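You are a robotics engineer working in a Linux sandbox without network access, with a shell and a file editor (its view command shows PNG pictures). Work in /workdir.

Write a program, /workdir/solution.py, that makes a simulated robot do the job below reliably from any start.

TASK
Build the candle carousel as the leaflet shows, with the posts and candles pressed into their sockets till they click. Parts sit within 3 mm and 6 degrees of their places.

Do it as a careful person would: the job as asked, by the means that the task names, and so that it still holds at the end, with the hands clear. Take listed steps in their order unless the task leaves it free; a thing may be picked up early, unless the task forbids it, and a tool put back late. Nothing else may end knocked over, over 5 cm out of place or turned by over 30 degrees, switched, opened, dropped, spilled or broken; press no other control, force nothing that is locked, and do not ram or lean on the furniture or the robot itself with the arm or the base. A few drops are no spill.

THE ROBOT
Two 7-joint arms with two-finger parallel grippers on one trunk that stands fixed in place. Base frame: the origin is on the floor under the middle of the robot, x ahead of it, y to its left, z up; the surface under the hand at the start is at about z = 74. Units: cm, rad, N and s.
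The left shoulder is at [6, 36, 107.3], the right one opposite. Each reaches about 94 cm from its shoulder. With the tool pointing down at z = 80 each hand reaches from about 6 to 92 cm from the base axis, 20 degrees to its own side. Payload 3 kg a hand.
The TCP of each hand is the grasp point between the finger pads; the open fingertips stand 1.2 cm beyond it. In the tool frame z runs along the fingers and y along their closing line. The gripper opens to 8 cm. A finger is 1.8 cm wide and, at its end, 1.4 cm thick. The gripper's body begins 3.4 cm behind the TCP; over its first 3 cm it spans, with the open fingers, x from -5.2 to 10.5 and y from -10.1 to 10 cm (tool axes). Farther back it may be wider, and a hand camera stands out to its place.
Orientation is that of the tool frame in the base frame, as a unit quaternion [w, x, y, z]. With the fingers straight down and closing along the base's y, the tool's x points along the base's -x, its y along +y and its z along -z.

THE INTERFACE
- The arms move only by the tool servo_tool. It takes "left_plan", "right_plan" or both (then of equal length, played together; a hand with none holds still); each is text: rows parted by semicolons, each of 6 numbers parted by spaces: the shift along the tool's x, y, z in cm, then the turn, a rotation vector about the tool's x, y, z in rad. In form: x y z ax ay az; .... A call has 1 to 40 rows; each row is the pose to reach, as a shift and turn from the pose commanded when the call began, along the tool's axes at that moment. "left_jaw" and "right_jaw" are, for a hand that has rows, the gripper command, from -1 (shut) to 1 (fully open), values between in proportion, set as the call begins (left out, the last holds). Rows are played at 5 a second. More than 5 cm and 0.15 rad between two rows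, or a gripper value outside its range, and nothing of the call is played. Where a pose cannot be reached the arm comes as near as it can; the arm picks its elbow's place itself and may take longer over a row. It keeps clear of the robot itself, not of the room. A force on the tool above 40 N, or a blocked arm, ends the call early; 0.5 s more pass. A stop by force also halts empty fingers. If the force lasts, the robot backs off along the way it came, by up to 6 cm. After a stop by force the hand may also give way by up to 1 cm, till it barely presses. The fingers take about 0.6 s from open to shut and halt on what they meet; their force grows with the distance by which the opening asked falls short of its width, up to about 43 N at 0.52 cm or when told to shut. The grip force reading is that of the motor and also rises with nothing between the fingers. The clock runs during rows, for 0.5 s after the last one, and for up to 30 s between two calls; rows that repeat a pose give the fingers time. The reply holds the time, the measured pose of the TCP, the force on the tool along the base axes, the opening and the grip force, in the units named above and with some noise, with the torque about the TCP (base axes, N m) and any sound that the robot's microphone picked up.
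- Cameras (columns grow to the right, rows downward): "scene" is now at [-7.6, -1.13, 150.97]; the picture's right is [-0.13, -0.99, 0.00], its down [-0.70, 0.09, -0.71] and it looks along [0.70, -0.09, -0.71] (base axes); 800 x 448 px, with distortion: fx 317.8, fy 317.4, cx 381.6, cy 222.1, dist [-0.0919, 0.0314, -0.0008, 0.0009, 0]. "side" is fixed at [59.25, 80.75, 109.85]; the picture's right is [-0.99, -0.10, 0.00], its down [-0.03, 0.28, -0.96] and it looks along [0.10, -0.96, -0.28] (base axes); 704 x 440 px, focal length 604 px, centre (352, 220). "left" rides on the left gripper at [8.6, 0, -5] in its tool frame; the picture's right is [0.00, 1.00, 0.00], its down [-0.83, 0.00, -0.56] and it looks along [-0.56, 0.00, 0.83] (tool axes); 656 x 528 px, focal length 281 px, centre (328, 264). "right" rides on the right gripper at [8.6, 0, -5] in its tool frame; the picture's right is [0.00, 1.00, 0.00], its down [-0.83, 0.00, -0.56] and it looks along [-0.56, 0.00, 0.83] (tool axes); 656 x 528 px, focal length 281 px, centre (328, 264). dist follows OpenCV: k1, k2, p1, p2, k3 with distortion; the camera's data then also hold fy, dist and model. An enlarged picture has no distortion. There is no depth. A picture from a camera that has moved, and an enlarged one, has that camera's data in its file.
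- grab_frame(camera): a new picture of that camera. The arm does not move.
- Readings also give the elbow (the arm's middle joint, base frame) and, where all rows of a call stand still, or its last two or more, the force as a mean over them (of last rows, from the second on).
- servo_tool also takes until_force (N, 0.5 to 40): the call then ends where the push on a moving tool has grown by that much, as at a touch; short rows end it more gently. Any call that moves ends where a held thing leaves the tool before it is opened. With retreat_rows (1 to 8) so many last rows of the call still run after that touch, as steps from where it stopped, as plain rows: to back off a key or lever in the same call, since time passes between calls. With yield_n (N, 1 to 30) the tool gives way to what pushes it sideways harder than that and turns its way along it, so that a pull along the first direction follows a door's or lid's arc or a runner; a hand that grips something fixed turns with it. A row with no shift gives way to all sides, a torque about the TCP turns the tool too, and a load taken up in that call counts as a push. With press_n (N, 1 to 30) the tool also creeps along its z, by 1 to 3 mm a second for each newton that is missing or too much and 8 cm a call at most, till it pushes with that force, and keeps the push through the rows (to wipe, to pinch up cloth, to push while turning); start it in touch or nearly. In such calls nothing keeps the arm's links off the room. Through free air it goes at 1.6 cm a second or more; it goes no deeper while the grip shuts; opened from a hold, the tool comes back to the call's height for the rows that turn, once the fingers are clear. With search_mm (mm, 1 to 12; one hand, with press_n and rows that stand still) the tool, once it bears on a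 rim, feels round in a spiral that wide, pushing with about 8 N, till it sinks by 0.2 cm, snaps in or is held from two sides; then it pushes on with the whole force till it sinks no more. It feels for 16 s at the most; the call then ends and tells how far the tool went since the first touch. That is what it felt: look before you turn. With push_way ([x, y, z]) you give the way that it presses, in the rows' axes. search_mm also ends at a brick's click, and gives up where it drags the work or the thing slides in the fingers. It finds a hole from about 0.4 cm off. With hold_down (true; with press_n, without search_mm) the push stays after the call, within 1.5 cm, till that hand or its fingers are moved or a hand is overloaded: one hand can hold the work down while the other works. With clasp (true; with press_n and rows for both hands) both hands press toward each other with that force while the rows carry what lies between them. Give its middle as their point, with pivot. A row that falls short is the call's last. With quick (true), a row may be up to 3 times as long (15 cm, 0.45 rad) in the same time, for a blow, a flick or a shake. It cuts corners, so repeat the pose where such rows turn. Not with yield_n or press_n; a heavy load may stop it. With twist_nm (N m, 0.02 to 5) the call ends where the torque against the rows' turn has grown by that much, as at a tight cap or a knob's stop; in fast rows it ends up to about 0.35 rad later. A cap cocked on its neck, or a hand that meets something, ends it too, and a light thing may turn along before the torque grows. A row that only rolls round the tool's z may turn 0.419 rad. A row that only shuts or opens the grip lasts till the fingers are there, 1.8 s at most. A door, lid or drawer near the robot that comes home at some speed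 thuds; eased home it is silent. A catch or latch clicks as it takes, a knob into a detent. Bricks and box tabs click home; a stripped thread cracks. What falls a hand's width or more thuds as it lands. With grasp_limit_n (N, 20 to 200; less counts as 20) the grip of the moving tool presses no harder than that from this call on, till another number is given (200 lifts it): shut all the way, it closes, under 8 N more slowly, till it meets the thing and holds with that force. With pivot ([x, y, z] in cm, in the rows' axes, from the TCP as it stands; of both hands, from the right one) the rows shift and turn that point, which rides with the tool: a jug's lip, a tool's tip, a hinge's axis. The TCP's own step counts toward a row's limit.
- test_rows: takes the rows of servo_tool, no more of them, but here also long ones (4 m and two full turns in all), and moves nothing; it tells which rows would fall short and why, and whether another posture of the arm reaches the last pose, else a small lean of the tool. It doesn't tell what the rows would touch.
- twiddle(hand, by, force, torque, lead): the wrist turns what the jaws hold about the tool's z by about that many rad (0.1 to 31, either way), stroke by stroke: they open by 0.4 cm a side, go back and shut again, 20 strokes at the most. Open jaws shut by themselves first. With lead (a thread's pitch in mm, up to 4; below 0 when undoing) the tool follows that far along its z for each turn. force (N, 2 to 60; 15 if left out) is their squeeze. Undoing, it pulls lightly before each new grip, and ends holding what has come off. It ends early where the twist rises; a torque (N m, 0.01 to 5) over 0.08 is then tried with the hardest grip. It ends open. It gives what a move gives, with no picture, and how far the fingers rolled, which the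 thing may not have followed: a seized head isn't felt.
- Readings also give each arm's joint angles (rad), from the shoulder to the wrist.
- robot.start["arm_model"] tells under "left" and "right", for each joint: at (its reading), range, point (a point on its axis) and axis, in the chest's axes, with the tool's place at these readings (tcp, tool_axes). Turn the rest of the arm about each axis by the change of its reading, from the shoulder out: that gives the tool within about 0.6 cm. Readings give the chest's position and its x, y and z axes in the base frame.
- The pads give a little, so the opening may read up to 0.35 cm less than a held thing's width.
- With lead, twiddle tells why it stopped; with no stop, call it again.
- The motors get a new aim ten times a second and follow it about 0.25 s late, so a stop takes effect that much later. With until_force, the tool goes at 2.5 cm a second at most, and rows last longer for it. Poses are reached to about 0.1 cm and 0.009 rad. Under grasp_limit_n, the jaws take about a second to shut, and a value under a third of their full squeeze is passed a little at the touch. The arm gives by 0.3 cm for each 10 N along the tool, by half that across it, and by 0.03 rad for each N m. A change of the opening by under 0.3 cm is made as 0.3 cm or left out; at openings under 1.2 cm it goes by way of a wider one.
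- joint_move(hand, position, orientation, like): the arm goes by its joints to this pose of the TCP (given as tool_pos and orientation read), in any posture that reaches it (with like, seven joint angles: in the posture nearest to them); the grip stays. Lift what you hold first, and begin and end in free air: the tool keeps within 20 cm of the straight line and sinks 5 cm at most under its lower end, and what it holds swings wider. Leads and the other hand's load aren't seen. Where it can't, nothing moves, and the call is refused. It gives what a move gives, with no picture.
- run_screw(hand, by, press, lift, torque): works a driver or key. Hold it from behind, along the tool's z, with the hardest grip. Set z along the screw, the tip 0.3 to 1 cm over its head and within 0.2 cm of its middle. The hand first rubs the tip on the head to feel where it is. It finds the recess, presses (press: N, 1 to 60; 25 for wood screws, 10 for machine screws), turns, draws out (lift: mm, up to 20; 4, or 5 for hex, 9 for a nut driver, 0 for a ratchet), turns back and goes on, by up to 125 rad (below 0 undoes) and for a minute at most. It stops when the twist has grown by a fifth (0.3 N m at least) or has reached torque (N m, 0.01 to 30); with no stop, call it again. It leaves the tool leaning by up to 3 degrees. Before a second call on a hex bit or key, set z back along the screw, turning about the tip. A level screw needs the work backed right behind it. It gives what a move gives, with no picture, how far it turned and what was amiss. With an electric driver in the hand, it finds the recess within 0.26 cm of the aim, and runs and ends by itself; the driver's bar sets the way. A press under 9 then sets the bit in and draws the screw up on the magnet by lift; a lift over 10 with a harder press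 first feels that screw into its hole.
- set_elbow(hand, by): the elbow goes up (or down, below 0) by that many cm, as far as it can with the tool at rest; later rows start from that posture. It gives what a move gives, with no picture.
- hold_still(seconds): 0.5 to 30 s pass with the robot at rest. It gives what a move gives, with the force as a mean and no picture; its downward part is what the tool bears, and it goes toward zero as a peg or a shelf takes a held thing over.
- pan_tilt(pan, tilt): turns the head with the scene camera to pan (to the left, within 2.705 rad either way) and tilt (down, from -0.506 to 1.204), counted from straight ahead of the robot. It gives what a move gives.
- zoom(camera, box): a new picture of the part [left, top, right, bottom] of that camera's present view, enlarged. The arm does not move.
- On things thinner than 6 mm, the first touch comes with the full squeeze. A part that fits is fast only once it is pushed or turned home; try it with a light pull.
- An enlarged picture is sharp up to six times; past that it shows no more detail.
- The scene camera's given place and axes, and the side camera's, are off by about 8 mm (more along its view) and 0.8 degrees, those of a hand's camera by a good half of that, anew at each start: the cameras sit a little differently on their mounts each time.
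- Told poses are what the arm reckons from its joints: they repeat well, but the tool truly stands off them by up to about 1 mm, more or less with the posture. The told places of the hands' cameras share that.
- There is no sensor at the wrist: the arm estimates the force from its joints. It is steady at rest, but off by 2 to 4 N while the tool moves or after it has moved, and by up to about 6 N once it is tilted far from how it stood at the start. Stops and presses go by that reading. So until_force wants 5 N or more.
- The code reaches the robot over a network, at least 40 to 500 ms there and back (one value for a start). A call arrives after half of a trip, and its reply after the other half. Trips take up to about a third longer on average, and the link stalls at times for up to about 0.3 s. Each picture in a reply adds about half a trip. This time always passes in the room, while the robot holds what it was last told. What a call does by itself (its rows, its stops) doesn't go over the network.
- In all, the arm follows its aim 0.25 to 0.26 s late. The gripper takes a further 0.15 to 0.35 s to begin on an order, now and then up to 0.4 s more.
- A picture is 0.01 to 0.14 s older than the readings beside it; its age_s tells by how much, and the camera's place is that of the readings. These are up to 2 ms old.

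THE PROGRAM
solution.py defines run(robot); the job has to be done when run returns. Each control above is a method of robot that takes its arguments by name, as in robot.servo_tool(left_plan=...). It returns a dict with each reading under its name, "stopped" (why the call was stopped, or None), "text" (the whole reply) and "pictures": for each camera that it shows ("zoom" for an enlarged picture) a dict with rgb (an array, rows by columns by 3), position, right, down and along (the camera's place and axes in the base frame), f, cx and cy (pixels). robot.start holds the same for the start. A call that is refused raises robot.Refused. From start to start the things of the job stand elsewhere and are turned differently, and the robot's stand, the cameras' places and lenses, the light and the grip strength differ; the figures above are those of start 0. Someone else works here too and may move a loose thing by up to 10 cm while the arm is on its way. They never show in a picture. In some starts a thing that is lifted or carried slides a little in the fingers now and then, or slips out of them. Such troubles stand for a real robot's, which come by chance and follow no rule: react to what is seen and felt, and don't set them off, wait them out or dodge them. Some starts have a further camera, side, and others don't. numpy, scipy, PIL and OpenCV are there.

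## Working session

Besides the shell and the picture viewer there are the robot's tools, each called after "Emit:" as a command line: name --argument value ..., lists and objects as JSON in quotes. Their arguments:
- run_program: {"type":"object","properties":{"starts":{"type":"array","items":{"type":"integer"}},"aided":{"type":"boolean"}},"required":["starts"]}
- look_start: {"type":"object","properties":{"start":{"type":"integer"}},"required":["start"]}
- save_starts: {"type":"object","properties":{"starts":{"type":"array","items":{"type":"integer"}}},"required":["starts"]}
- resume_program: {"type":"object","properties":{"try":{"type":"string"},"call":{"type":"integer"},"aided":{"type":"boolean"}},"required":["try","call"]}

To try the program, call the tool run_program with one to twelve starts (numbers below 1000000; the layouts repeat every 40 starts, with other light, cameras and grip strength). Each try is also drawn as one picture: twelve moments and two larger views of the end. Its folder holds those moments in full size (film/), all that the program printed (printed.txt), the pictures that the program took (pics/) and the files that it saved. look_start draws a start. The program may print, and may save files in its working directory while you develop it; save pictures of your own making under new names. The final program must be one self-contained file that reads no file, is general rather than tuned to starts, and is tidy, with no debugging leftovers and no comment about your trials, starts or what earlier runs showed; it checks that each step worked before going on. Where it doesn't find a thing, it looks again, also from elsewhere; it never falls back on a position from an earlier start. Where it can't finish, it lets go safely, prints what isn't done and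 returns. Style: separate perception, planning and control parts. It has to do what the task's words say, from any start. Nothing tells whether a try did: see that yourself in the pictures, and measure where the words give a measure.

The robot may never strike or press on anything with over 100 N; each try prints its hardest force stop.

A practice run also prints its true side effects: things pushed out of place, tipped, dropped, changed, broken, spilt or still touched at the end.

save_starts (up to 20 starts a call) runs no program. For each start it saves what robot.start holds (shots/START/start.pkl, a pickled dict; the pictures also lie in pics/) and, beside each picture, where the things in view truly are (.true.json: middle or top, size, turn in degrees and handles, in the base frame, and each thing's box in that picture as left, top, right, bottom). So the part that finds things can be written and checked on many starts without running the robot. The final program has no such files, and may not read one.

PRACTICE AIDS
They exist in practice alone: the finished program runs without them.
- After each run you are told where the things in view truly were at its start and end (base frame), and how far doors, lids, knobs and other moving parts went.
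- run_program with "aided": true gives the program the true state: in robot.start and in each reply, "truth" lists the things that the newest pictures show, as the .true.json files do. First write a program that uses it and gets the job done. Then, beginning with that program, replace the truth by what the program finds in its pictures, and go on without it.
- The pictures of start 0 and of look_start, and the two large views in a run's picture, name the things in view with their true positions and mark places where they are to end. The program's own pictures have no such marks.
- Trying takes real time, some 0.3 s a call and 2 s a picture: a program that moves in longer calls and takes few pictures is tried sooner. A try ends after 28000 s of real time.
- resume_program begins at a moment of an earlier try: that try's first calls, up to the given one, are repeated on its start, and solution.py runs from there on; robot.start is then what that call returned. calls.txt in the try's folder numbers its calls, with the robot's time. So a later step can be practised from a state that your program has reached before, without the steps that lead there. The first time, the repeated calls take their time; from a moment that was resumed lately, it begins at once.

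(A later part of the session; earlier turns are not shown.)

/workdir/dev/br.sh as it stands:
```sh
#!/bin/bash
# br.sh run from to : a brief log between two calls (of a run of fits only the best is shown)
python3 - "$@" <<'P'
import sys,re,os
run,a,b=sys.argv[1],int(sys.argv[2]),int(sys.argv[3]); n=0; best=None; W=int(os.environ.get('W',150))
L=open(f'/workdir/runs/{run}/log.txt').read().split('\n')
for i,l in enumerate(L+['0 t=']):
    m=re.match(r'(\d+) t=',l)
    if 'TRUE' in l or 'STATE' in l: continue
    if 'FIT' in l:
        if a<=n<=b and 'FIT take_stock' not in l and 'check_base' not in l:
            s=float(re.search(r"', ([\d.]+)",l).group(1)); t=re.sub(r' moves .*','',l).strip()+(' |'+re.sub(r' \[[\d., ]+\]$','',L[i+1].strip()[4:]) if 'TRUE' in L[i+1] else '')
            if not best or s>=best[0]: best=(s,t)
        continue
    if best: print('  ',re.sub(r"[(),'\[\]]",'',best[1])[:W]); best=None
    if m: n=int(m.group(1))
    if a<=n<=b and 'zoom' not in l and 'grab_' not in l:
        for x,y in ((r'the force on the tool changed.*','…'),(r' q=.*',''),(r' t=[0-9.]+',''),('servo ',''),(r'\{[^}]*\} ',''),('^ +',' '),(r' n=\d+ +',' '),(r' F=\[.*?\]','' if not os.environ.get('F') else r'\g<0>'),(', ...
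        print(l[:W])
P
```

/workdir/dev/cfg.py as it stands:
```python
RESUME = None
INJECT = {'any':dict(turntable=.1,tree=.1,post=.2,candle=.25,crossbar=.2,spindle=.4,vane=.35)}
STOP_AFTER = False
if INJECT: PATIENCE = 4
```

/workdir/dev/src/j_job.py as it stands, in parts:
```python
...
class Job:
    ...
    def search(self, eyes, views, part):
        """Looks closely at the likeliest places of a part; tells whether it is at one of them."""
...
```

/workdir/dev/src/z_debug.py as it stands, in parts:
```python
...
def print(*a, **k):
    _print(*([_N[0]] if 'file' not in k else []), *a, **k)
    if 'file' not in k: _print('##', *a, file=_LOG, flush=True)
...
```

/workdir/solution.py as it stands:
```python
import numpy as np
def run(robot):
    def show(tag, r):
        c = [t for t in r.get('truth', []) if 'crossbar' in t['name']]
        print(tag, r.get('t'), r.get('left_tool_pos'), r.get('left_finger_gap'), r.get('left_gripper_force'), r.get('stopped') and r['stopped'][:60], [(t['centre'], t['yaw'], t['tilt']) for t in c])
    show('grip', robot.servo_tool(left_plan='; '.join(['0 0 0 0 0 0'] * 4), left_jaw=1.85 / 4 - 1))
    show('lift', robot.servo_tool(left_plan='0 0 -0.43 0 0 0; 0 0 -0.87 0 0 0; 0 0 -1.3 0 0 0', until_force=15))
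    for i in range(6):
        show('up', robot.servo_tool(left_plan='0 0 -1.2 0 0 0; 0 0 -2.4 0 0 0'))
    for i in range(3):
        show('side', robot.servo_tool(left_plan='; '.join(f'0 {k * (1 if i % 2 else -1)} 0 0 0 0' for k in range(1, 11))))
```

Emit:
resume_program --try "027_start80" --call 34 --aided true

```text
start 80: the program ran to its end; ended at 112 s after 11 calls; force stops 0; side effects: none; picture: runs/030_start80/film.png
truly, at the start (base frame, cm): carousel base middle [76.7, -5.1, 75.8], turned -97.0 degrees; carousel turntable middle [64.8, 21.4, 75.5], turned -77.0 degrees; wooden fir tree middle [76.9, 24.6, 77.1], turned 103.0 degrees; wooden fir tree middle [78.5, 19.4, 77.1], turned 95.0 degrees; carousel crossbar middle [58.4, -1.9, 74.6], turned -90.0 degrees; fan spindle middle [89.1, 12.4, 84.3], turned -90.0 degrees; fan vane middle [64.0, -38.1, 77.7], turned -90.0 degrees; fan vane middle [68.4, -28.8, 77.7], turned 90.0 degrees; fan vane middle [72.8, -38.1, 77.7], turned -90.0 degrees; fan vane middle [77.2, -28.8, 77.7], turned 90.0 degrees; fan vane middle [81.6, -38.1, 77.7], turned -90.0 degrees; fan vane middle [86.0, -28.8, 77.7], turned 90.0 degrees; carousel post middle [89.0, 24.7, 82.4], turned 90.0 degrees; carousel post middle [89.0, 19.3, 82.4], turned 90.0 degrees; small taper candle middle [70.2, 32.0, 78.3], turned 90.0 degrees; small taper candle middle [75.7, 32.0, 78.3], turned 90.0 degrees
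truly, at the end (base frame, cm): carousel base middle [76.7, -5.1, 75.8], turned -97.0 degrees; carousel turntable middle [64.8, 21.4, 75.5], turned -77.0 degrees; wooden fir tree middle [76.9, 24.6, 77.1], turned 103.0 degrees; wooden fir tree middle [78.5, 19.4, 77.1], turned 95.0 degrees; carousel crossbar middle [58.4, -1.9, 74.6], turned -90.0 degrees; fan spindle middle [89.1, 12.4, 84.3], turned -90.0 degrees; fan vane middle [64.0, -38.1, 77.7], turned -90.0 degrees; fan vane middle [68.4, -28.8, 77.7], turned 90.0 degrees; fan vane middle [72.8, -38.1, 77.7], turned -90.0 degrees; fan vane middle [77.2, -28.8, 77.7], turned 90.0 degrees; fan vane middle [81.6, -38.1, 77.7], turned -90.0 degrees; fan vane middle [86.0, -28.8, 77.7], turned 90.0 degrees; carousel post middle [89.0, 24.7, 82.4], turned 90.0 degrees; carousel post middle [89.0, 19.3, 82.4], turned 90.0 degrees; small taper candle middle [70.2, 32.0, 78.3], turned 90.0 degrees; small taper candle middle [75.7, 32.0, 78.3], turned 90.0 degrees
grip 94.8 [58.5, -1.75, 75.39] 2.18 19.5 None [([58.4, -1.9, 74.6], -90.0, 0)]
lift 96.2 [58.51, -1.71, 76.69] 2.18 19.5 None [([58.5, -1.8, 75.9], -90.0, 0)]
up 97.3 [58.49, -1.76, 79.05] 2.18 19.8 None [([58.4, -1.9, 78.3], -90.0, 0)]
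up 98.5 [58.5, -1.76, 81.48] 2.18 19.0 None [([58.4, -1.9, 80.7], -90.0, 0)]
up 99.9 [58.47, -1.74, 83.85] 1.89 0.1 stopped in row 2 (left hand): the held thing left the tool;  [([58.4, -1.9, 74.8], -90.0, 0)]
up 101.0 [58.44, -1.67, 86.27] 1.89 0.1 None [([58.4, -1.9, 74.6], -90.0, 0)]
up 102.2 [58.42, -1.71, 88.59] 1.89 0.0 None [([58.4, -1.9, 74.6], -90.0, 0)]
up 103.3 [58.41, -1.72, 91.09] 1.89 0.0 None [([58.4, -1.9, 74.6], -90.0, 0)]
side 106.1 [48.45, -1.61, 91.0] 1.89 0.1 None [([58.4, -1.9, 74.6], -90.0, 0)]
side 108.8 [58.41, -1.78, 91.0] 1.89 0.0 None [([58.4, -1.9, 74.6], -90.0, 0)]
side 111.6 [48.49, -1.67, 91.08] 1.89 0.2 None [([58.4, -1.9, 74.6], -90.0, 0)]
```

```bash
cd /workdir/dev; python3 - <<'E'
import re,glob,collections
D=collections.defaultdict(list)
for f in glob.glob('/workdir/runs/02[3467]_*/log.txt'):
    k=None
    for l in open(f):
        m=re.search(r"FIT (refresh|\w+) \[\('(\w+)'",l)
        if m: k=m.group(2)
        if 'set_gap<grasp' in l and "jaw': -1" in l: D[k,'over' if 'hand_over' in l else ''].append(float(re.search(r'gap=([-\d.]+)',l).group(1)))
for k,v in sorted(D.items()): print(k,len(v),sorted(collections.Counter(round(x*20)/20 for x in v).items()))
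E
W=150 ./br.sh 027_start83 548 580 | grep -v take_stock; W=150 ./br.sh 027_start85 684 703 | grep -v take_stock
```

```text
('base', '') 29 [(2.3, 29)]
('candle', '') 109 [(1.05, 3), (1.1, 64), (1.15, 42)]
('candle', 'over') 4 [(1.1, 4)]
('crossbar', '') 57 [(2.15, 50), (2.2, 7)]
('post', '') 58 [(1.25, 2), (1.3, 36), (1.35, 20)]
('post', 'over') 2 [(1.35, 2)]
('spindle', '') 27 [(0.4, 3), (1.3, 21), (1.35, 3)]
('spindle', 'over') 3 [(1.3, 3)]
('tree', '') 62 [(1.65, 1), (1.8, 1), (1.85, 1), (2.3, 4), (2.35, 42), (2.4, 13)]
('tree', 'over') 2 [(2.3, 1), (2.35, 1)]
('turntable', '') 38 [(0.0, 2), (2.0, 11), (2.05, 10), (2.1, 7), (2.15, 8)]
('vane', '') 136 [(0.9, 86), (0.95, 44), (1.05, 1), (1.2, 2), (1.75, 1), (1.8, 1), (1.95, 1)]
('vane', 'over') 9 [(0.2, 5), (0.9, 2), (0.95, 2)]
548 right travel<take_hold<pick p=[84.05 -28.91 102.31] gap=2.53
549 right travel<take_hold<pick p=[84.05 -28.88 81.46] gap=3.04
   FIT refresh vane 0.91 82.75 -27.66 74.75 110.6 149.0 | vane 82.7 -27.6 74.8 132.0 149
551 right take_hold<pick<fetch p=[83.92 -28.74 80.64] gap=3.04
552 right take_hold<pick<fetch p=[83.93 -28.64 75.61] gap=3.04
553 right set_gap<grasp<take_hold p=[83.93 -28.64 75.61] gap=1.8
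554 right set_gap<grasp<take_hold p=[83.93 -28.64 75.61] gap=2.99
555 right take_hold<pick<fetch p=[83.86 -28.69 81.6] gap=2.99
## the vane could not be taken
   FIT search vane 0.12 86.38 -29.09 77.63 90.0 3.1 | vane 82.9 -27.5 74.9 133.0 163
   FIT fit_resting vane 0.25 52.37 -16.43 74.93 103.4 161.9 | vane 68.4 -28.8 77.7 90.0 4
   FIT fit_resting vane 0.94 82.96 -27.58 74.89 132.6 161.9 | vane 82.9 -27.5 74.9 133.0 163
567 right travel<take_hold<pick p=[73.65 -23.29 106.0] gap=8.01
568 right travel<take_hold<pick p=[84.16 -28.78 102.38] gap=2.97
569 right travel<take_hold<pick p=[84.18 -28.77 81.41] gap=2.97
   FIT refresh vane 0.93 82.89 -27.54 74.88 132.6 161.9 | vane 82.9 -27.5 74.9 133.0 163
571 right take_hold<pick<fetch p=[84.16 -28.78 80.36] gap=2.97
572 right take_hold<pick<fetch p=[84.18 -28.76 75.35] gap=2.97
573 right set_gap<grasp<take_hold p=[84.09 -28.74 75.31] gap=1.76
574 right set_gap<grasp<take_hold p=[84.17 -28.73 75.34] gap=2.97
575 right take_hold<pick<fetch p=[84.15 -28.74 81.32] gap=2.97
## the vane could not be taken
   FIT fit_along vane 0.88 60.3 -15.21 104.01 -57.4 130.1 | vane 60.3 -15.3 103.9 120.0 130
## the vane has shifted in the fingers
685 left rest<rest_both<forward p=[60.0 46.02 104.05] gap=1.66
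686 right rest<rest_both<forward p=[60.01 -45.96 104.02] gap=0.94
687 right travel<hand_over<forward p=[60.05 -17.41 101.9] gap=0.94
688 left travel<hand_over<forward p=[60.2 -4.61 114.94] gap=1.66
   FIT fit_along vane 0.86 60.02 -15.29 103.68 -88.8 132.7 | vane 60.0 -15.2 103.7 90.0 133
691 left hand_over<forward p=[60.01 -9.35 109.69] gap=1.66
   FIT fit_along vane 0.87 60.01 -15.28 103.71 -89.4 132.8 | vane 60.0 -15.2 103.7 90.0 133
694 left hand_over<forward p=[60.0 -11.07 107.87] gap=1.66
695 left hand_over<forward p=[60.01 -12.82 106.03] gap=1.66
696 left set_gap<grasp<hand_over p=[60.0 -12.8 106.03] gap=0.22
697 right set_gap<release<hand_over p=[60.06 -17.42 101.9] gap=3.02
698 right hand_over<forward p=[60.04 -25.51 110.72] gap=3.02
699 right rest<hand_over<forward p=[60.08 -45.96 110.68] gap=3.02
700 right rest<hand_over<forward p=[60.03 -46.02 103.98] gap=3.02
701 left rest<rest_both<forward p=[60.05 -12.81 107.47] gap=0.22
702 left rest<rest_both<forward p=[59.95 37.86 107.46] gap=0.0
 TEXT ['heard: thud' 'stopped in row 16 (left hand): the held thing left the tool; the commanded pose is now the measured one'] STOP stopped in row 16
## the vane slipped out of the fingers
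703 left back_off<finish p=[59.9 37.81 112.43] gap=0.0
```

```bash
cd /workdir/dev; cat mk.sh; cat cfg.sh; wc -l src/*; ./mk.sh final; wc -l ../solution.py
```

```text
#!/bin/bash
cd /workdir/dev/src
cat a_geom.py b_solids.py c_parts.py d_vision.py e_world.py f_kin.py g_plan.py h_control.py j_job.py > /workdir/solution.py
[ "$1" = final ] || cat z_debug.py ../cfg.py >> /workdir/solution.py
python3 -m py_compile /workdir/solution.py && wc -l /workdir/solution.py
#!/bin/bash
# cfg.sh run call "inject dict" : build for a resumed try;  cfg.sh - - "inject" : a whole try
if [ "$1" = - ]; then R=None; S=False; else R="('$1', $2)"; S=${4:-True}; fi
printf "RESUME = $R\nINJECT = ${3:-{\}}\nSTOP_AFTER = $S\nif INJECT: PATIENCE = 4\n" > /workdir/dev/cfg.py; /workdir/dev/mk.sh
   100 src/a_geom.py
   218 src/b_solids.py
   214 src/c_parts.py
   382 src/d_vision.py
   395 src/e_world.py
   105 src/f_kin.py
   457 src/g_plan.py
   196 src/h_control.py
   521 src/j_job.py
   181 src/z_debug.py
  2769 total
2588 /workdir/solution.py
2588 ../solution.py
```

```bash
cd /workdir/dev; cat src/h_control.py
```

```text
# ======================================================================================
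# Control
# ======================================================================================

class Trouble(Exception):
    """A step did not go as planned; the job looks again and has another go."""


class Lost(Trouble):
    """A part is not where it was thought to be."""

    def __init__(self, part, how):
        super().__init__(f"the {part.kind.name} {how}")
        self.part = part


class Askew(Trouble):
    """A part sits otherwise in the fingers than was thought, so the step is planned anew."""


class Link:
    """The robot and its newest readings."""

    def __init__(self, robot):
        self.robot, self.readings = robot, robot.start
        self.clicks = 0    # how often something was heard to snap home

    def call(self, name, **arguments):
        try:
            reply = getattr(self.robot, name)(**arguments)
        except self.robot.Refused as refusal:
            raise Trouble(f"{name} was refused: {refusal}") from refusal
        if "left_tool_pos" in reply:
            self.readings = reply
        sounds = [line for line in reply["text"].splitlines() if line.startswith("heard")]
        self.clicks += any("snap" in sound or "click" in sound for sound in sounds)
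        return reply


class Hand:
    """One arm with its gripper and its camera."""
    ROW_LENGTH, ROW_TURN = 4.5, 0.14

    def __init__(self, link, side):
        self.link, self.side = link, side
        self.sign = 1 if side == "left" else -1
        start = link.readings
        chest = pose(start["chest position"], np.array(start["chest axes"]).T)
        self.chain = Chain(start["arm_model"][side], chest)
        self.lens = View(start["pictures"][side])
        self.told_mount = inv(self.tool) @ self.lens.at
        self.fix = np.eye(4)    # the camera's true pose in the frame of its told one
        self.white = 128.0
        self.aim = self.tool    # the pose that the arm was last told, which rows are counted from
        self.other = None
        self.load, self.hold = None, None    # the part in the fingers, and the tool's pose in it
        self.grip = None

    def reading(self, name):
        return self.link.readings[f"{self.side}_{name}"]

    @property
    def tool(self):
        w, x, y, z = self.reading("orientation")
        return pose(self.reading("tool_pos"), Rotation.from_quat([x, y, z, w]).as_matrix())

    @property
    def joints(self):
        return np.array(self.reading("joint angles"))

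    @property
    def gap(self):
        return self.reading("finger_gap")

    @property
    def mount(self):
        return self.told_mount @ self.fix

    @property
    def body(self):
        return Thing(hand_shape(round(self.gap, 1)), self.tool)

    def picture(self, points=None, margin=1.0):
        """A new picture, enlarged to show these points with a margin."""
        if points is None:
            picture = self.link.call("grab_frame", camera=self.side)["pictures"][self.side]
        else:
            self.lens.at = self.tool @ self.mount
            box = self.lens.window(points, margin)
            picture = self.link.call("zoom", camera=self.side, box=box)["pictures"]["zoom"]
        fingers = Thing(hand_shape(round(self.gap, 1), camera=False), self.tool)
        return View(picture, self.fix, self.white, [fingers, self.other.body])

    def play(self, poses, gap=None, **options):
        """Runs the tool through the poses, in as many calls as that takes."""
        if gap is not None:
            options[f"{self.side}_jaw"] = float(np.clip(2 * gap / OPEN - 1, -1, 1))
        while True:
            back = inv(self.aim)
            rows = [np.r_[(back @ goal)[:3, 3], rotvec(back @ goal)] for goal in poses[:40]]
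            rows = list(itertools.takewhile(lambda row: np.linalg.norm(row[3:]) < 2.8, rows))
            options[f"{self.side}_plan"] = "; ".join(
                " ".join(f"{value:.4f}" for value in row) for row in rows)
            reply = self.link.call("servo_tool", **options)
            lag = Leg(poses[len(rows) - 1], self.tool)
            self.aim = self.tool if reply["stopped"] else lag.at(0.3 * (lag.length < 0.35))
            poses = poses[len(rows):]
            self.mind_load("left the tool" in reply["text"])
            self.other.mind_load(False)
            if reply["stopped"] or not poses:
                return reply

    def mind_load(self, gone):
        """Carries the part in the fingers along, and notices when it is gone."""
        if not self.load:
            return
        part = self.load
        part.at = self.tool @ inv(self.hold)
        if gone or self.gap < self.grip.empty:
            self.load, part.held = None, False
            raise Lost(part, "slipped out of the fingers")

    def glide(self, leg, gap=None):
        """Follows a leg through free air, starting and ending gently."""
        for _ in range(2):
            count = leg.steps(self.ROW_LENGTH / 1.5, self.ROW_TURN / 1.5)
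            shares = np.arange(1, count + 1) / count
            reply = self.play([leg.at(share * share * (3 - 2 * share)) for share in shares], gap)
            leg = Leg(self.tool, leg.goal)
            if leg.length < 0.5 and leg.turn < 0.04 and not reply["stopped"]:
                return
            self.aim = self.tool
            if reply["stopped"] or leg.length > 3:
                break
        raise Trouble(f"the {self.side} arm fell short of its goal")

    def follow(self, legs, gap=None):
        """Follows a route; the fingers are set once they are clear of where they were."""
        for number, leg in enumerate(legs):
            self.glide(leg, gap if number == min(1, len(legs) - 1) else None)
        if gap is not None and abs(self.gap - gap) > 0.4:
            self.set_gap(gap)

    def feel(self, goal, force, row=0.5):
        """Goes slowly to a pose, unless it meets this force; tells how much of the way is left."""
        leg = Leg(self.aim, goal)
        reply = self.play(leg.poses(row, 0.04), until_force=force)
        left = (goal[:3, 3] - self.tool[:3, 3]) @ unit(leg.shift)
        if reply["stopped"] and leg.length > 0.1:
            self.aim = leg.at(1 - left / leg.length)
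        return left

    def shift(self, way, force, row=0.5):
        return self.feel(shifted(self.aim, way), force, row)

    def wiggle(self, way):
        """Feels round in a small spiral till the part in the fingers sinks along the way."""
        push_way = [float(value) for value in way @ self.aim[:3, :3]]
        self.play([self.aim] * 2, press_n=8, search_mm=3, push_way=push_way)
        self.aim = self.tool

    def press(self, way, force):
        self.shift((0.9 + force / 15) * way, force, row=0.15)

    def centre(self, spot):
        """Nudges the tool till, by its readings, the origin of its load is right over a spot."""
        for _ in range(4):
            error = (spot - self.load.at[:3, 3]) * (1, 1, 0)
            if np.linalg.norm(error) < 0.04:
                return
            self.play([shifted(self.aim, 0.8 * error)] * 2)

    def raise_elbow(self):
        """Brings the elbow back up when many turns of the tool have swung it aside."""
        if abs(self.joints[self.chain.SWIVEL]) > 0.7:
            self.link.call("set_elbow", hand=self.side, by=15)

    def set_gap(self, gap):
        self.play([self.aim] * 4, gap)

    def grasp(self, grip):
        """Shuts the fingers on a part; tells whether they found it as wide as they should."""
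        self.set_gap(0)
        if grip.width - grip.give < self.gap < grip.width + 0.12:
            return True
        self.set_gap(grip.opening)
        return False

    def carry(self, part, grip, hold):
        self.load, self.grip, self.hold, part.held = part, grip, hold, True

    def release(self):
        self.load.held, self.load = False, None
        self.set_gap(self.grip.opening)
```

```bash
cd /workdir/dev; cat src/j_job.py
```

```text
# ======================================================================================
# The job
# ======================================================================================

# Where the left hand looks from: position, heading and tilt. The right hand mirrors it.
SURVEY = [((64, 20, 108), 0, 0), ((67, 4, 100), -10, 22), ((62, 12, 102), -20, -22),
          ((67, 16, 102), 70, 0), ((68, 10, 102), -90, 0), ((59, 8, 102), -160, 0)]
LOOKOUTS = [((63, 18, 106), -12, 0), ((68, 19, 106), -75, 0), ((64, 30, 104), 30, 0),
            ((72, 19, 106), -130, 0)]
INSPECTION = ((62, 26, 98), -80, 18)
REST = ((60, 46, 104), 0, 0)
SAG = 1.2               # how far a carried part may hang lower than is thought
PATIENCE = 8            # how many setbacks in a row the job puts up with
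MOST_STEPS = 150
SETBACKS = (Trouble, ValueError, cv2.error)    # a fit to a picture that shows too little may fail


def station(hand, position, heading, tilt):
    x, y, z = position
    return pose((x, hand.sign * y, z), tool_axes(hand.sign * heading * DEG, tilt * DEG))


class Job:
    def __init__(self, robot):
        link = Link(robot)
        self.hands = left, right = Hand(link, "left"), Hand(link, "right")
        left.other, right.other = right, left
        self.world = World()
        self.planner = Planner(self.world, self.hands)
        self.overviews = {}     # each hand's latest picture of the whole table
        self.seats = []         # where the part in the fingers may go
        self.doubted = []       # parts that are not where the world has them
        self.setbacks = 0       # since a part was last put in its place
        self.wary = False       # whether things may have changed unseen
        self.inspected = False

    # ---- getting about

    def space(self, hand):
        other = hand.other
        carried = self.world.family(hand.load) if hand.load else []
        return Space(hand.chain, self.world.things(*carried),
                     Space.balls(other.chain, other.tool, other.joints))

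    def route(self, hand, goal, gap, margin=ROOMY):
        load = None
        if hand.load:
            cloud = hand.load.cloud
            load = apply(inv(hand.tool), np.vstack([cloud, cloud - SAG * EZ]))
        return plan_route(self.space(hand), hand.tool, hand.joints, goal, max(gap or 0, hand.gap),
                          load, margin)

    def travel(self, hand, goal, gap=None, make_way=True):
        """Takes the tool to a pose through free air, and sets the fingers on the way."""
        legs = self.route(hand, goal, gap)
        if legs is None and make_way:
            self.rest(hand.other)
            legs = self.route(hand, goal, gap)
        if legs is None:
            legs = self.route(hand, goal, gap, TIGHT)
        if legs is None:
            self.rest(hand)
            legs = self.route(hand, goal, gap, TIGHT)
        if legs is None:
            raise Trouble(f"there is no free way for the {hand.side} arm")
        hand.follow(legs, gap)

    def rest(self, hand):
        """Takes a hand aside, where it is in nothing's way."""
        goal = station(hand, *REST)
        if Leg(hand.tool, goal).length > 1:
            hand.follow(self.route(hand, goal, None) or self.route(hand, goal, None, TIGHT) or [])

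    def rest_both(self):
        """Takes both hands aside; either of them may have to wait for the other."""
        for hand in 2 * self.hands:
            self.rest(hand)

    def watch(self, hand, keys, worker_at):
        """Brings a hand's camera to where it sees the key points when the other hand works there
        with its tool at this pose; tells whether it found such a place."""
        worker, space = hand.other, self.space(hand)
        joints = worker.chain.reach(worker_at, worker.joints)
        if joints is not None:
            balls = Space.balls(worker.chain, worker_at, joints)
            space.other_arm = np.vstack([space.other_arm, balls])
        blockers = [*self.world.things(worker.load), Thing(hand_shape(2.0), worker_at)]
        for tool in viewpoints(hand, space, keys.mean(0), keys, blockers,
                               (worker_at @ worker.mount)[:3, 3], self.planner.blur):
            if math.dist(tool[:3, 3], hand.tool[:3, 3]) < 4 and hand.gap > OPEN - 0.5:
                return True
            legs = self.route(hand, tool, OPEN)
            if legs:
                hand.follow(legs, OPEN)
                return True
        return False

    def back_off(self):
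        """Gets the hands away from whatever they were doing."""
        for hand in sorted(self.hands, key=lambda hand: bool(hand.load)):
            if hand.load and hand.load.kind is BASE:
                hand.release()
            if min(self.space(hand).hand_room(hand.tool, hand.gap) - 1,
                   over_table(hand.tool, hand.gap)) < 2.5 or hand.load:
                way = -hand.tool[:3, 2] if tilt_of(hand.tool) > 35 * DEG and not hand.load else EZ
                hand.shift(5 * way, 15, row=1.0)
        for hand in self.hands:
            if hand.load:
                self.rest(hand)

    # ---- looking

    def survey(self):
        """Finds the kit, and from the same pictures how each camera sits on its hand."""
        def go(hand, goal):
            roll = (hand.chain.reach(goal, hand.joints) - hand.joints)[Chain.ROLL]
            hand.glide(Leg(hand.tool, goal, abs(roll) > math.pi), OPEN)

        for hand in self.hands:
            go(hand, station(hand, *REST))
        views_by_hand, aside = [], 3 * self.setbacks * np.array([0, 1, 0.5]) % 7
        for hand in self.hands:
            views = []
            for position, heading, tilt in SURVEY:
                go(hand, station(hand, position + aside, heading, tilt))
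                if not views:
                    hand.white = table_colour(hand.picture())
                views.append(hand.picture())
            views_by_hand.append(views)
            go(hand, station(hand, *REST))
        world, fixes, missing = read_table(views_by_hand)
        if missing:
            raise Trouble("not found: " + ", ".join(missing))
        self.world = self.planner.world = world
        for hand, fix in zip(self.hands, fixes):
            hand.fix = hand.fix @ fix
        self.overviews = {hand: views[0] for hand, views in zip(self.hands, views_by_hand)}

    def take_stock(self):
        """Gets the hands clear, checks the loose parts, and looks for those that have gone."""
        world = self.world
        self.back_off()
        eyes = [hand for hand in self.hands if not hand.load]
        for number, lookout in enumerate(LOOKOUTS):
            for hand in sorted(eyes, key=lambda hand: hand.sign * hand.tool[1, 3]):
                self.travel(hand, station(hand, *lookout), OPEN)
            views = [hand.picture() for hand in eyes]
            if number == 0:
                self.overviews.update(zip(eyes, views))
                self.doubted += [part for part in world.parts if part.stands_free
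                                 and part not in self.doubted
                                 and world.fit_loose(views, part) < SEEN]
            sought = [part for part in self.doubted if len(eyes) == 2 or part.kind is BASE]
            for part in list(sought):
                if self.search(eyes, views, part):
                    sought.remove(part)
                    self.doubted.remove(part)
            if not sought:
                self.wary = False
                return
        raise Trouble("not found: " + ", ".join(part.kind.name for part in sought))

    def search(self, eyes, views, part):
        """Looks closely at the likeliest places of a part; tells whether it is at one of them."""
        world, before, fits = self.world, part.at, []
        guesses = [(world.fit_in_place, at) for at in world.homes(part)]
        guesses += [(world.fit_anywhere, before)] * bool(part.host)
        guesses += [(world.fit_resting, at) for at in likely_places(world, views, part)]
        for fit, at in guesses:
            world.move(part, at)
            close = [eye.picture(part.cloud, 3.0) for eye in eyes]
            fits.append((fit(world.anchor(close, *world.family(part)), part), part.at))
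            if fits[-1][0] > WELL_SEEN:
                break
        found, at = max(fits, key=lambda fit: fit[0], default=(0, before))
        world.move(part, at if found > SEEN + 0.1 else before)
        if found > SEEN + 0.1:
            world.lodge(part)
        return found > SEEN + 0.1

    def refresh(self, hand, part):
        """Measures a part anew with the hand that is about to take it; tells how far it was off."""
        world, before = self.world, part.middle
        view = hand.picture(part.cloud, 1.5)
        if (world.fit_in_place if part.host else world.fit_loose)([view], part) < SEEN:
            raise Lost(part, "is not where it was")
        return math.dist(before, part.middle)

    def measure_hold(self, hand, eyes, fit):
        """Measures how the part sits in a hand; tells how far it has spun about its own z."""
        part, before = hand.load, Thing(hand.load.shape, hand.load.at)
        if fit([eye.picture(part.cloud, 2.5) for eye in eyes], part) < SEEN:
            part.at = before.at
            raise Trouble(f"the {part.kind.name} is not seen well in the fingers")
        hand.hold = inv(part.at) @ hand.tool
        if cKDTree(before.cloud).query(part.cloud)[0].max() > 0.8:
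            raise Askew(f"the {part.kind.name} has shifted in the fingers")
        return yaw_of(inv(before.at) @ part.at)

    def check_base(self, hand, seat):
        """Makes sure that the carousel still stands where it stood."""
        base = self.world.of_kind(BASE)[0]
        view = hand.picture(np.vstack([base.cloud, seat.at[:3, 3]]), 1.5)
        if self.world.fit_loose([view], base) < SEEN:
            raise Lost(base, "is not where it was")

    def check_seated(self, hand, part):
        """Makes sure that a part that was let go of sits in its seat."""
        seat, kind, world = part.seat, part.kind, self.world
        views = [eye.picture(part.cloud, 1.5) for eye in (hand, hand.other)]
        fits = []
        for at in (seat.nearest(part.at) @ kind.droop, part.at):
            world.move(part, at)
            play = world.freedom(part, (0.15, 0.15, 0.3, 0.03, 0.03, 0.08))
            fits.append((world.fit_at_seat(views, part, play, seat), part.at))
            if fits[-1][0] > 0.8:
                break
        found, at = max(fits, key=lambda fit: fit[0])
        sits = found > SEEN and seat.holds(at)
        world.move(part, seat.nearest(at) if part.clicked and not sits else at)
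        if not (part.clicked if kind.clicks else sits):
            part.seat = None
            raise Lost(part, "does not sit right")

    def inspect(self):
        """Looks the finished carousel over from both sides, and doubts the parts that it misses."""
        world, views = self.world, []
        cloud = np.vstack([part.cloud[::10] for part in world.parts])
        for hand in self.hands:
            self.travel(hand, station(hand, *INSPECTION), OPEN)
        for hand in self.hands:
            views.append(hand.picture(cloud))
        world.anchor(views)
        for part in world.parts:
            if part.seat and not part.clicked and not world.shows(views, part):
                part.seat = None
                self.doubted.append(part)
        self.inspected = True

    def free_spots(self, part, keep_clear=()):
        return free_spots(self.world, part, keep_clear, self.overviews.values())

    # ---- handling

    def take_hold(self, picking):
        hand, part, approach = picking.hand, picking.part, picking.approach
        self.travel(hand, shifted(picking.tool, approach), picking.grip.opening)
        if self.refresh(hand, part) > 1.0:
            raise Trouble(f"the {part.kind.name} has been moved")
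        hand.glide(Leg(hand.tool, shifted(picking.tool, approach - unit(approach))))
        if hand.feel(picking.tool, 8) > 0.3 or not hand.grasp(picking.grip):
            hand.feel(shifted(picking.tool, approach), 15, row=1.0)
            raise Lost(part, "could not be taken")
        hand.carry(part, picking.grip, picking.hold)

    def pick(self, picking, seats):
        """Grasps a part that is bound for one of the seats, and lifts it clear of its host."""
        hand, part, self.seats = picking.hand, picking.part, seats
        self.take_hold(picking)
        lift, way, start = 1.3, EZ, hand.aim
        if part.host and lean_of(part.at) < 15 * DEG and picking.placing:
            lift += max(0, part.host.cloud[:, 2].max() - part.cloud[:, 2].min())
            way = part.at[:3, 2]
        host, part.host, part.pressed = part.host, None, False
        if hand.shift(lift * way, 15) > 0.5:
            hand.feel(start, 7)
            part.host = host
            self.withdraw(hand, picking.approach)
            raise Lost(part, "does not come free")
        if picking.approach is not FROM_ABOVE:
            hand.shift(picking.approach, 10)

    def withdraw(self, hand, way=FROM_ABOVE):
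        hand.release()
        hand.glide(Leg(hand.tool, shifted(hand.tool, way)))
        hand.raise_elbow()

    def set_down(self, hand, tool):
        """Puts the part in the fingers on the table, which it touches at this pose of the tool."""
        part = hand.load
        self.travel(hand, shifted(tool, 3 * EZ))
        hand.shift(-4.5 * EZ, 7, row=0.25)
        self.withdraw(hand)
        self.world.move(part, shifted(part.at, (TABLE - part.cloud[:, 2].min()) * EZ))
        self.world.lodge(part)
        self.refresh(hand, part)

    def lay_down(self, hand):
        """Gets rid of the part in the fingers, however it is held."""
        part, tool = hand.load, station(hand, *REST)
        upright = tilt_of(hand.hold) < 40 * DEG
        axis = (tool @ inv(hand.hold))[:3, :3] @ (EZ if upright else part.kind.long_axis)
        tool = turned(tool, swing(axis, EZ if upright else axis * (1, 1, 0)), tool[:3, 3])
        load = apply(inv(hand.hold), part.shape.cloud)
        tool = shifted(tool, -over_table(tool, hand.gap, load) * EZ)
        offset = tool[:3, 3] - apply(tool, load).mean(0)
        space = self.planner.space(hand, part)
        for seat in self.free_spots(part):
            tool[:2, 3] = (apply(seat.at, part.shape.middle) + offset)[:2]
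            if (stance_cost(space, hand.joints, tool, OPEN / 2) < 9
                    and space.room(tool, hand.chain.reach(tool, hand.joints), OPEN / 2, load) > 2
                    and self.route(hand, shifted(tool, 3 * EZ), None)):
                return self.set_down(hand, tool)
        raise Trouble(f"there is no room to put the {part.kind.name} down")

    def let_go(self, hand):
        """Lowers the part in the fingers beside the work till it touches, and opens them."""
        self.rest(hand)
        hand.shift((TABLE - hand.load.cloud[:, 2].min() - 1) * EZ, 7)
        self.withdraw(hand)

    def hand_over(self, giver, taking):
        """Passes the part in the giver's fingers to the other hand."""
        taker, part, grip = giver.other, giver.load, taking.grip
        self.travel(giver, taking.meeting @ giver.hold)
        self.travel(taker, drawn_back(taking.tool, PARTING), grip.opening, make_way=False)
        for fit, distance in ((self.world.fit_anywhere, 5), (self.world.fit_closely, 2.5)):
            spin = self.measure_hold(giver, (taker, giver), fit)
            if not part.kind.flats:
                taking.hold = flat(0, 0, 0, -spin) @ taking.hold
            taker.feel(drawn_back(taking.tool, distance), 8, row=1.0)
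        if taker.feel(taking.tool, 8) > 0.3 or not taker.grasp(grip):
            taker.feel(drawn_back(taker.aim, PARTING), 15, row=1.0)
            raise Trouble(f"the {part.kind.name} could not be taken over")
        giver.release()
        taker.carry(part, grip, taking.hold)
        giver.feel(drawn_back(giver.aim, PARTING), 15, row=1.0)
        self.rest(giver)

    # ---- building

    def bring_base(self):
        """Slides the base to where both arms reach all of its sockets. If a part is in the way,
        picks up that one instead."""
        world = self.world
        base = world.of_kind(BASE)[0]
        site, in_the_way = plan_site(world, base)
        if in_the_way:
            part = in_the_way[0]
            return self.fetch([part], self.free_spots(part, sweep(base, site)))
        picking = plan_slide(self.hands, world, base, site)
        if not picking:
            raise Trouble("neither hand reaches the base")
        hand = picking.hand
        self.take_hold(picking)
        hand.play(Leg(hand.tool, site @ picking.hold).poses(0.8, 0.05))
        self.withdraw(hand)
        self.refresh(hand, base)

    def fetch(self, parts, seats):
        """Picks up the first of these parts that can be brought to one of the seats."""
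        for part in parts:
            entered = [seat for seat in seats if seat.guides and seat.is_entered(part.at)]
            if entered:
                return self.push_home(part, entered[0])
            picking = self.planner.picking(part, seats) or self.planner.rescue(part, seats)
            if picking:
                if picking.placing:
                    self.attend(picking.hand, picking.placing)
                return self.pick(picking, seats)
        raise Trouble(f"neither hand can take the {parts[0].kind.name} to its place")

    def attend(self, hand, placing):
        """Brings the other hand to where it sees this one put a part into its seat."""
        seat = placing.seat
        if not seat.guides:
            return
        rise = (seat.kind.entry + HOVER) * EZ
        task = key_points(seat.kind, shifted(placing.goal, rise)), shifted(placing.tool, rise)
        if not self.watch(hand.other, *task):
            self.rest_both()
            if not self.watch(hand.other, *task):
                raise Trouble(f"the {hand.other.side} hand finds no place to look from")

    def forward(self, hand):
        """Takes the part in the fingers one step on: into its seat if it is held in a way that
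        allows it, else into the other hand, else back onto the table."""
        part, planner, gap = hand.load, self.planner, hand.grip.opening
        placing = planner.placing(hand, part, hand.hold, gap, self.seats)
        if placing and placing.seat.guides:
            return self.deliver(hand, placing)
        if placing:
            return self.set_down(hand, placing.tool)
        self.rest_both()
        for each in self.hands:
            each.raise_elbow()
        taking = planner.handover(hand, part, hand.hold, gap, self.seats)
        return self.hand_over(hand, taking) if taking else self.lay_down(hand)

    def deliver(self, hand, placing):
        """Puts the part in the fingers into a seat."""
        part, seat, watcher = hand.load, placing.seat, hand.other
        self.attend(hand, placing)
        self.check_base(watcher, seat)
        lookout = watcher.tool
        self.travel(hand, shifted(seat.nearest(placing.goal) @ hand.hold,
                                  (part.kind.entry + HOVER + 2) * EZ))
        if Leg(lookout, watcher.tool).length > 1:
            self.attend(hand, placing)
        held = functools.partial(self.world.fit_held, tool=hand.tool)
        self.measure_hold(hand, (hand, watcher), held)
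        self.line_up(hand, seat)
        hand.shift((0.3 - HOVER) * EZ, 7)
        hand.centre((seat.at @ flat(0, 0, part.kind.entry))[:3, 3])
        self.insert(hand, seat)

    def push_home(self, part, seat):
        """Takes hold of a part that has entered its seat but does not sit right, and pushes it."""
        picking = self.planner.picking(part, [seat])
        if not picking:
            raise Trouble(f"neither hand reaches the {part.kind.name}")
        self.attend(picking.hand, picking.placing)
        self.take_hold(picking)
        self.seats = [seat]
        self.insert(picking.hand, seat)

    def line_up(self, hand, seat):
        """Brings the part in the fingers right over its seat, by the pictures of both hands."""
        part, kind, close = hand.load, hand.load.kind, False
        for _ in range(5):
            goal = seat.nearest(part.at) @ flat(0, 0, kind.entry + HOVER)
            if hand.feel(goal @ hand.hold, 7) > 0.3:
                hand.shift(0.7 * EZ, 15)
            elif close:
                return
            target = key_points(kind, part.at).mean(0)
            views = [eye.picture(target, kind.window) for eye in (hand, hand.other)]
            in_fingers = Freedom((0.3, 0.06, 0.3, 0.012, 0.05, 0.02), (part, hand.tool))
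            if self.world.fit_at_seat(views, part, in_fingers, seat) < SEEN:
                raise Trouble(f"the {kind.name} or its place is not seen")
            hand.hold = inv(part.at) @ hand.tool
            side, height, lean, turn = seat.error(part.at)
            close = (side < 0.2 and abs(height - kind.entry - HOVER) < 0.35
                     and math.hypot(lean, turn) < 0.03)
        raise Trouble(f"the {kind.name} does not come over its place")

    def lower(self, hand, seat, height, row):
        """Tells whether the part in the fingers went down to about this height above its seat."""
        part, down = hand.load, -seat.at[:3, 2]
        for force, stuck in ((7, False), (12, False), (7, True)):
            if stuck:
                hand.wiggle(down)
            hand.shift((seat.error(part.at)[1] - height + force / 14) * down, force, row)
            if seat.error(part.at)[1] < height + part.kind.proud:
                return True
        return False

    def insert(self, hand, seat):
        """Lowers the part into its seat, presses it till it clicks if it has to, and lets go."""
        part, kind, down, clicks = hand.load, hand.load.kind, -seat.at[:3, 2], hand.link.clicks
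        marks = [(kind.entry - 1.2, 0.15), (2.6, 0.5)] if kind is SPINDLE else []
        marks = [mark for mark in marks if mark[0] < seat.error(part.at)[1]] + [(0, 0.15)]
        if all(self.lower(hand, seat, *mark) for mark in marks):
            for force in (26, 34) if kind.clicks else ():
                if hand.link.clicks == clicks:
                    hand.press(down, force)
        elif not kind.clicks or hand.link.clicks == clicks:
            hand.shift(-(kind.entry + HOVER - seat.error(part.at)[1]) * down, 15)
            raise Trouble(f"the {kind.name} does not go in")
        # One that takes a second full press without a sound or a move was home already.
        part.clicked = kind.clicks and (hand.link.clicks > clicks or part.pressed)
        part.host, part.seat, part.pressed = seat.host, seat, True
        self.withdraw(hand)
        self.check_seated(hand, part)
        self.setbacks = self.planner.whim = 0

    def advance(self):
        """Does the next thing that is to be done; tells whether there was one."""
        world = self.world
        holder = next((hand for hand in self.hands if hand.load), None)
        if not world.parts:
            self.survey()
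        elif self.wary or self.doubted and not holder:
            self.take_stock()
        elif holder:
            self.forward(holder)
        elif not well_placed(world.of_kind(BASE)[0]) and not any(p.clicked for p in world.parts):
            self.bring_base()
        elif world.open_stages():
            seats = world.open_stages()[0]
            self.fetch(world.spares(seats[0].kind), seats)
        elif not self.inspected:
            self.inspect()
        else:
            return False
        return True

    def build(self):
        """Works through the leaflet; after any trouble it looks again before it goes on."""
        for _ in range(MOST_STEPS):
            try:
                if self.setbacks > PATIENCE or not self.advance():
                    break
            except SETBACKS as trouble:
                print(trouble)
                self.wary = not isinstance(trouble, Askew)
                if isinstance(trouble, Lost) and trouble.part not in self.doubted:
                    self.doubted.append(trouble.part)
                self.planner.whim = 0.7 * max(0, self.setbacks - 1)
                self.setbacks += 1
        self.finish()

    def finish(self):
        """Puts down what the hands still hold, takes them aside, and tells what is not done."""
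        for hand in self.hands:
            for step in (self.lay_down, self.let_go):
                with contextlib.suppress(*SETBACKS):
                    if hand.load:
                        step(hand)
        for step in (self.back_off, self.rest_both):
            with contextlib.suppress(*SETBACKS):
                step()
        left = [f"{len(seats)} x {seats[0].kind.name}" for seats in self.world.open_stages()]
        if not self.world.stages:
            print("Not done: the kit was not found, and nothing is built.")
        else:
            print("Not done: " + ", ".join(left) if left else "The carousel is built.")


def run(robot):
    Job(robot).build()
```

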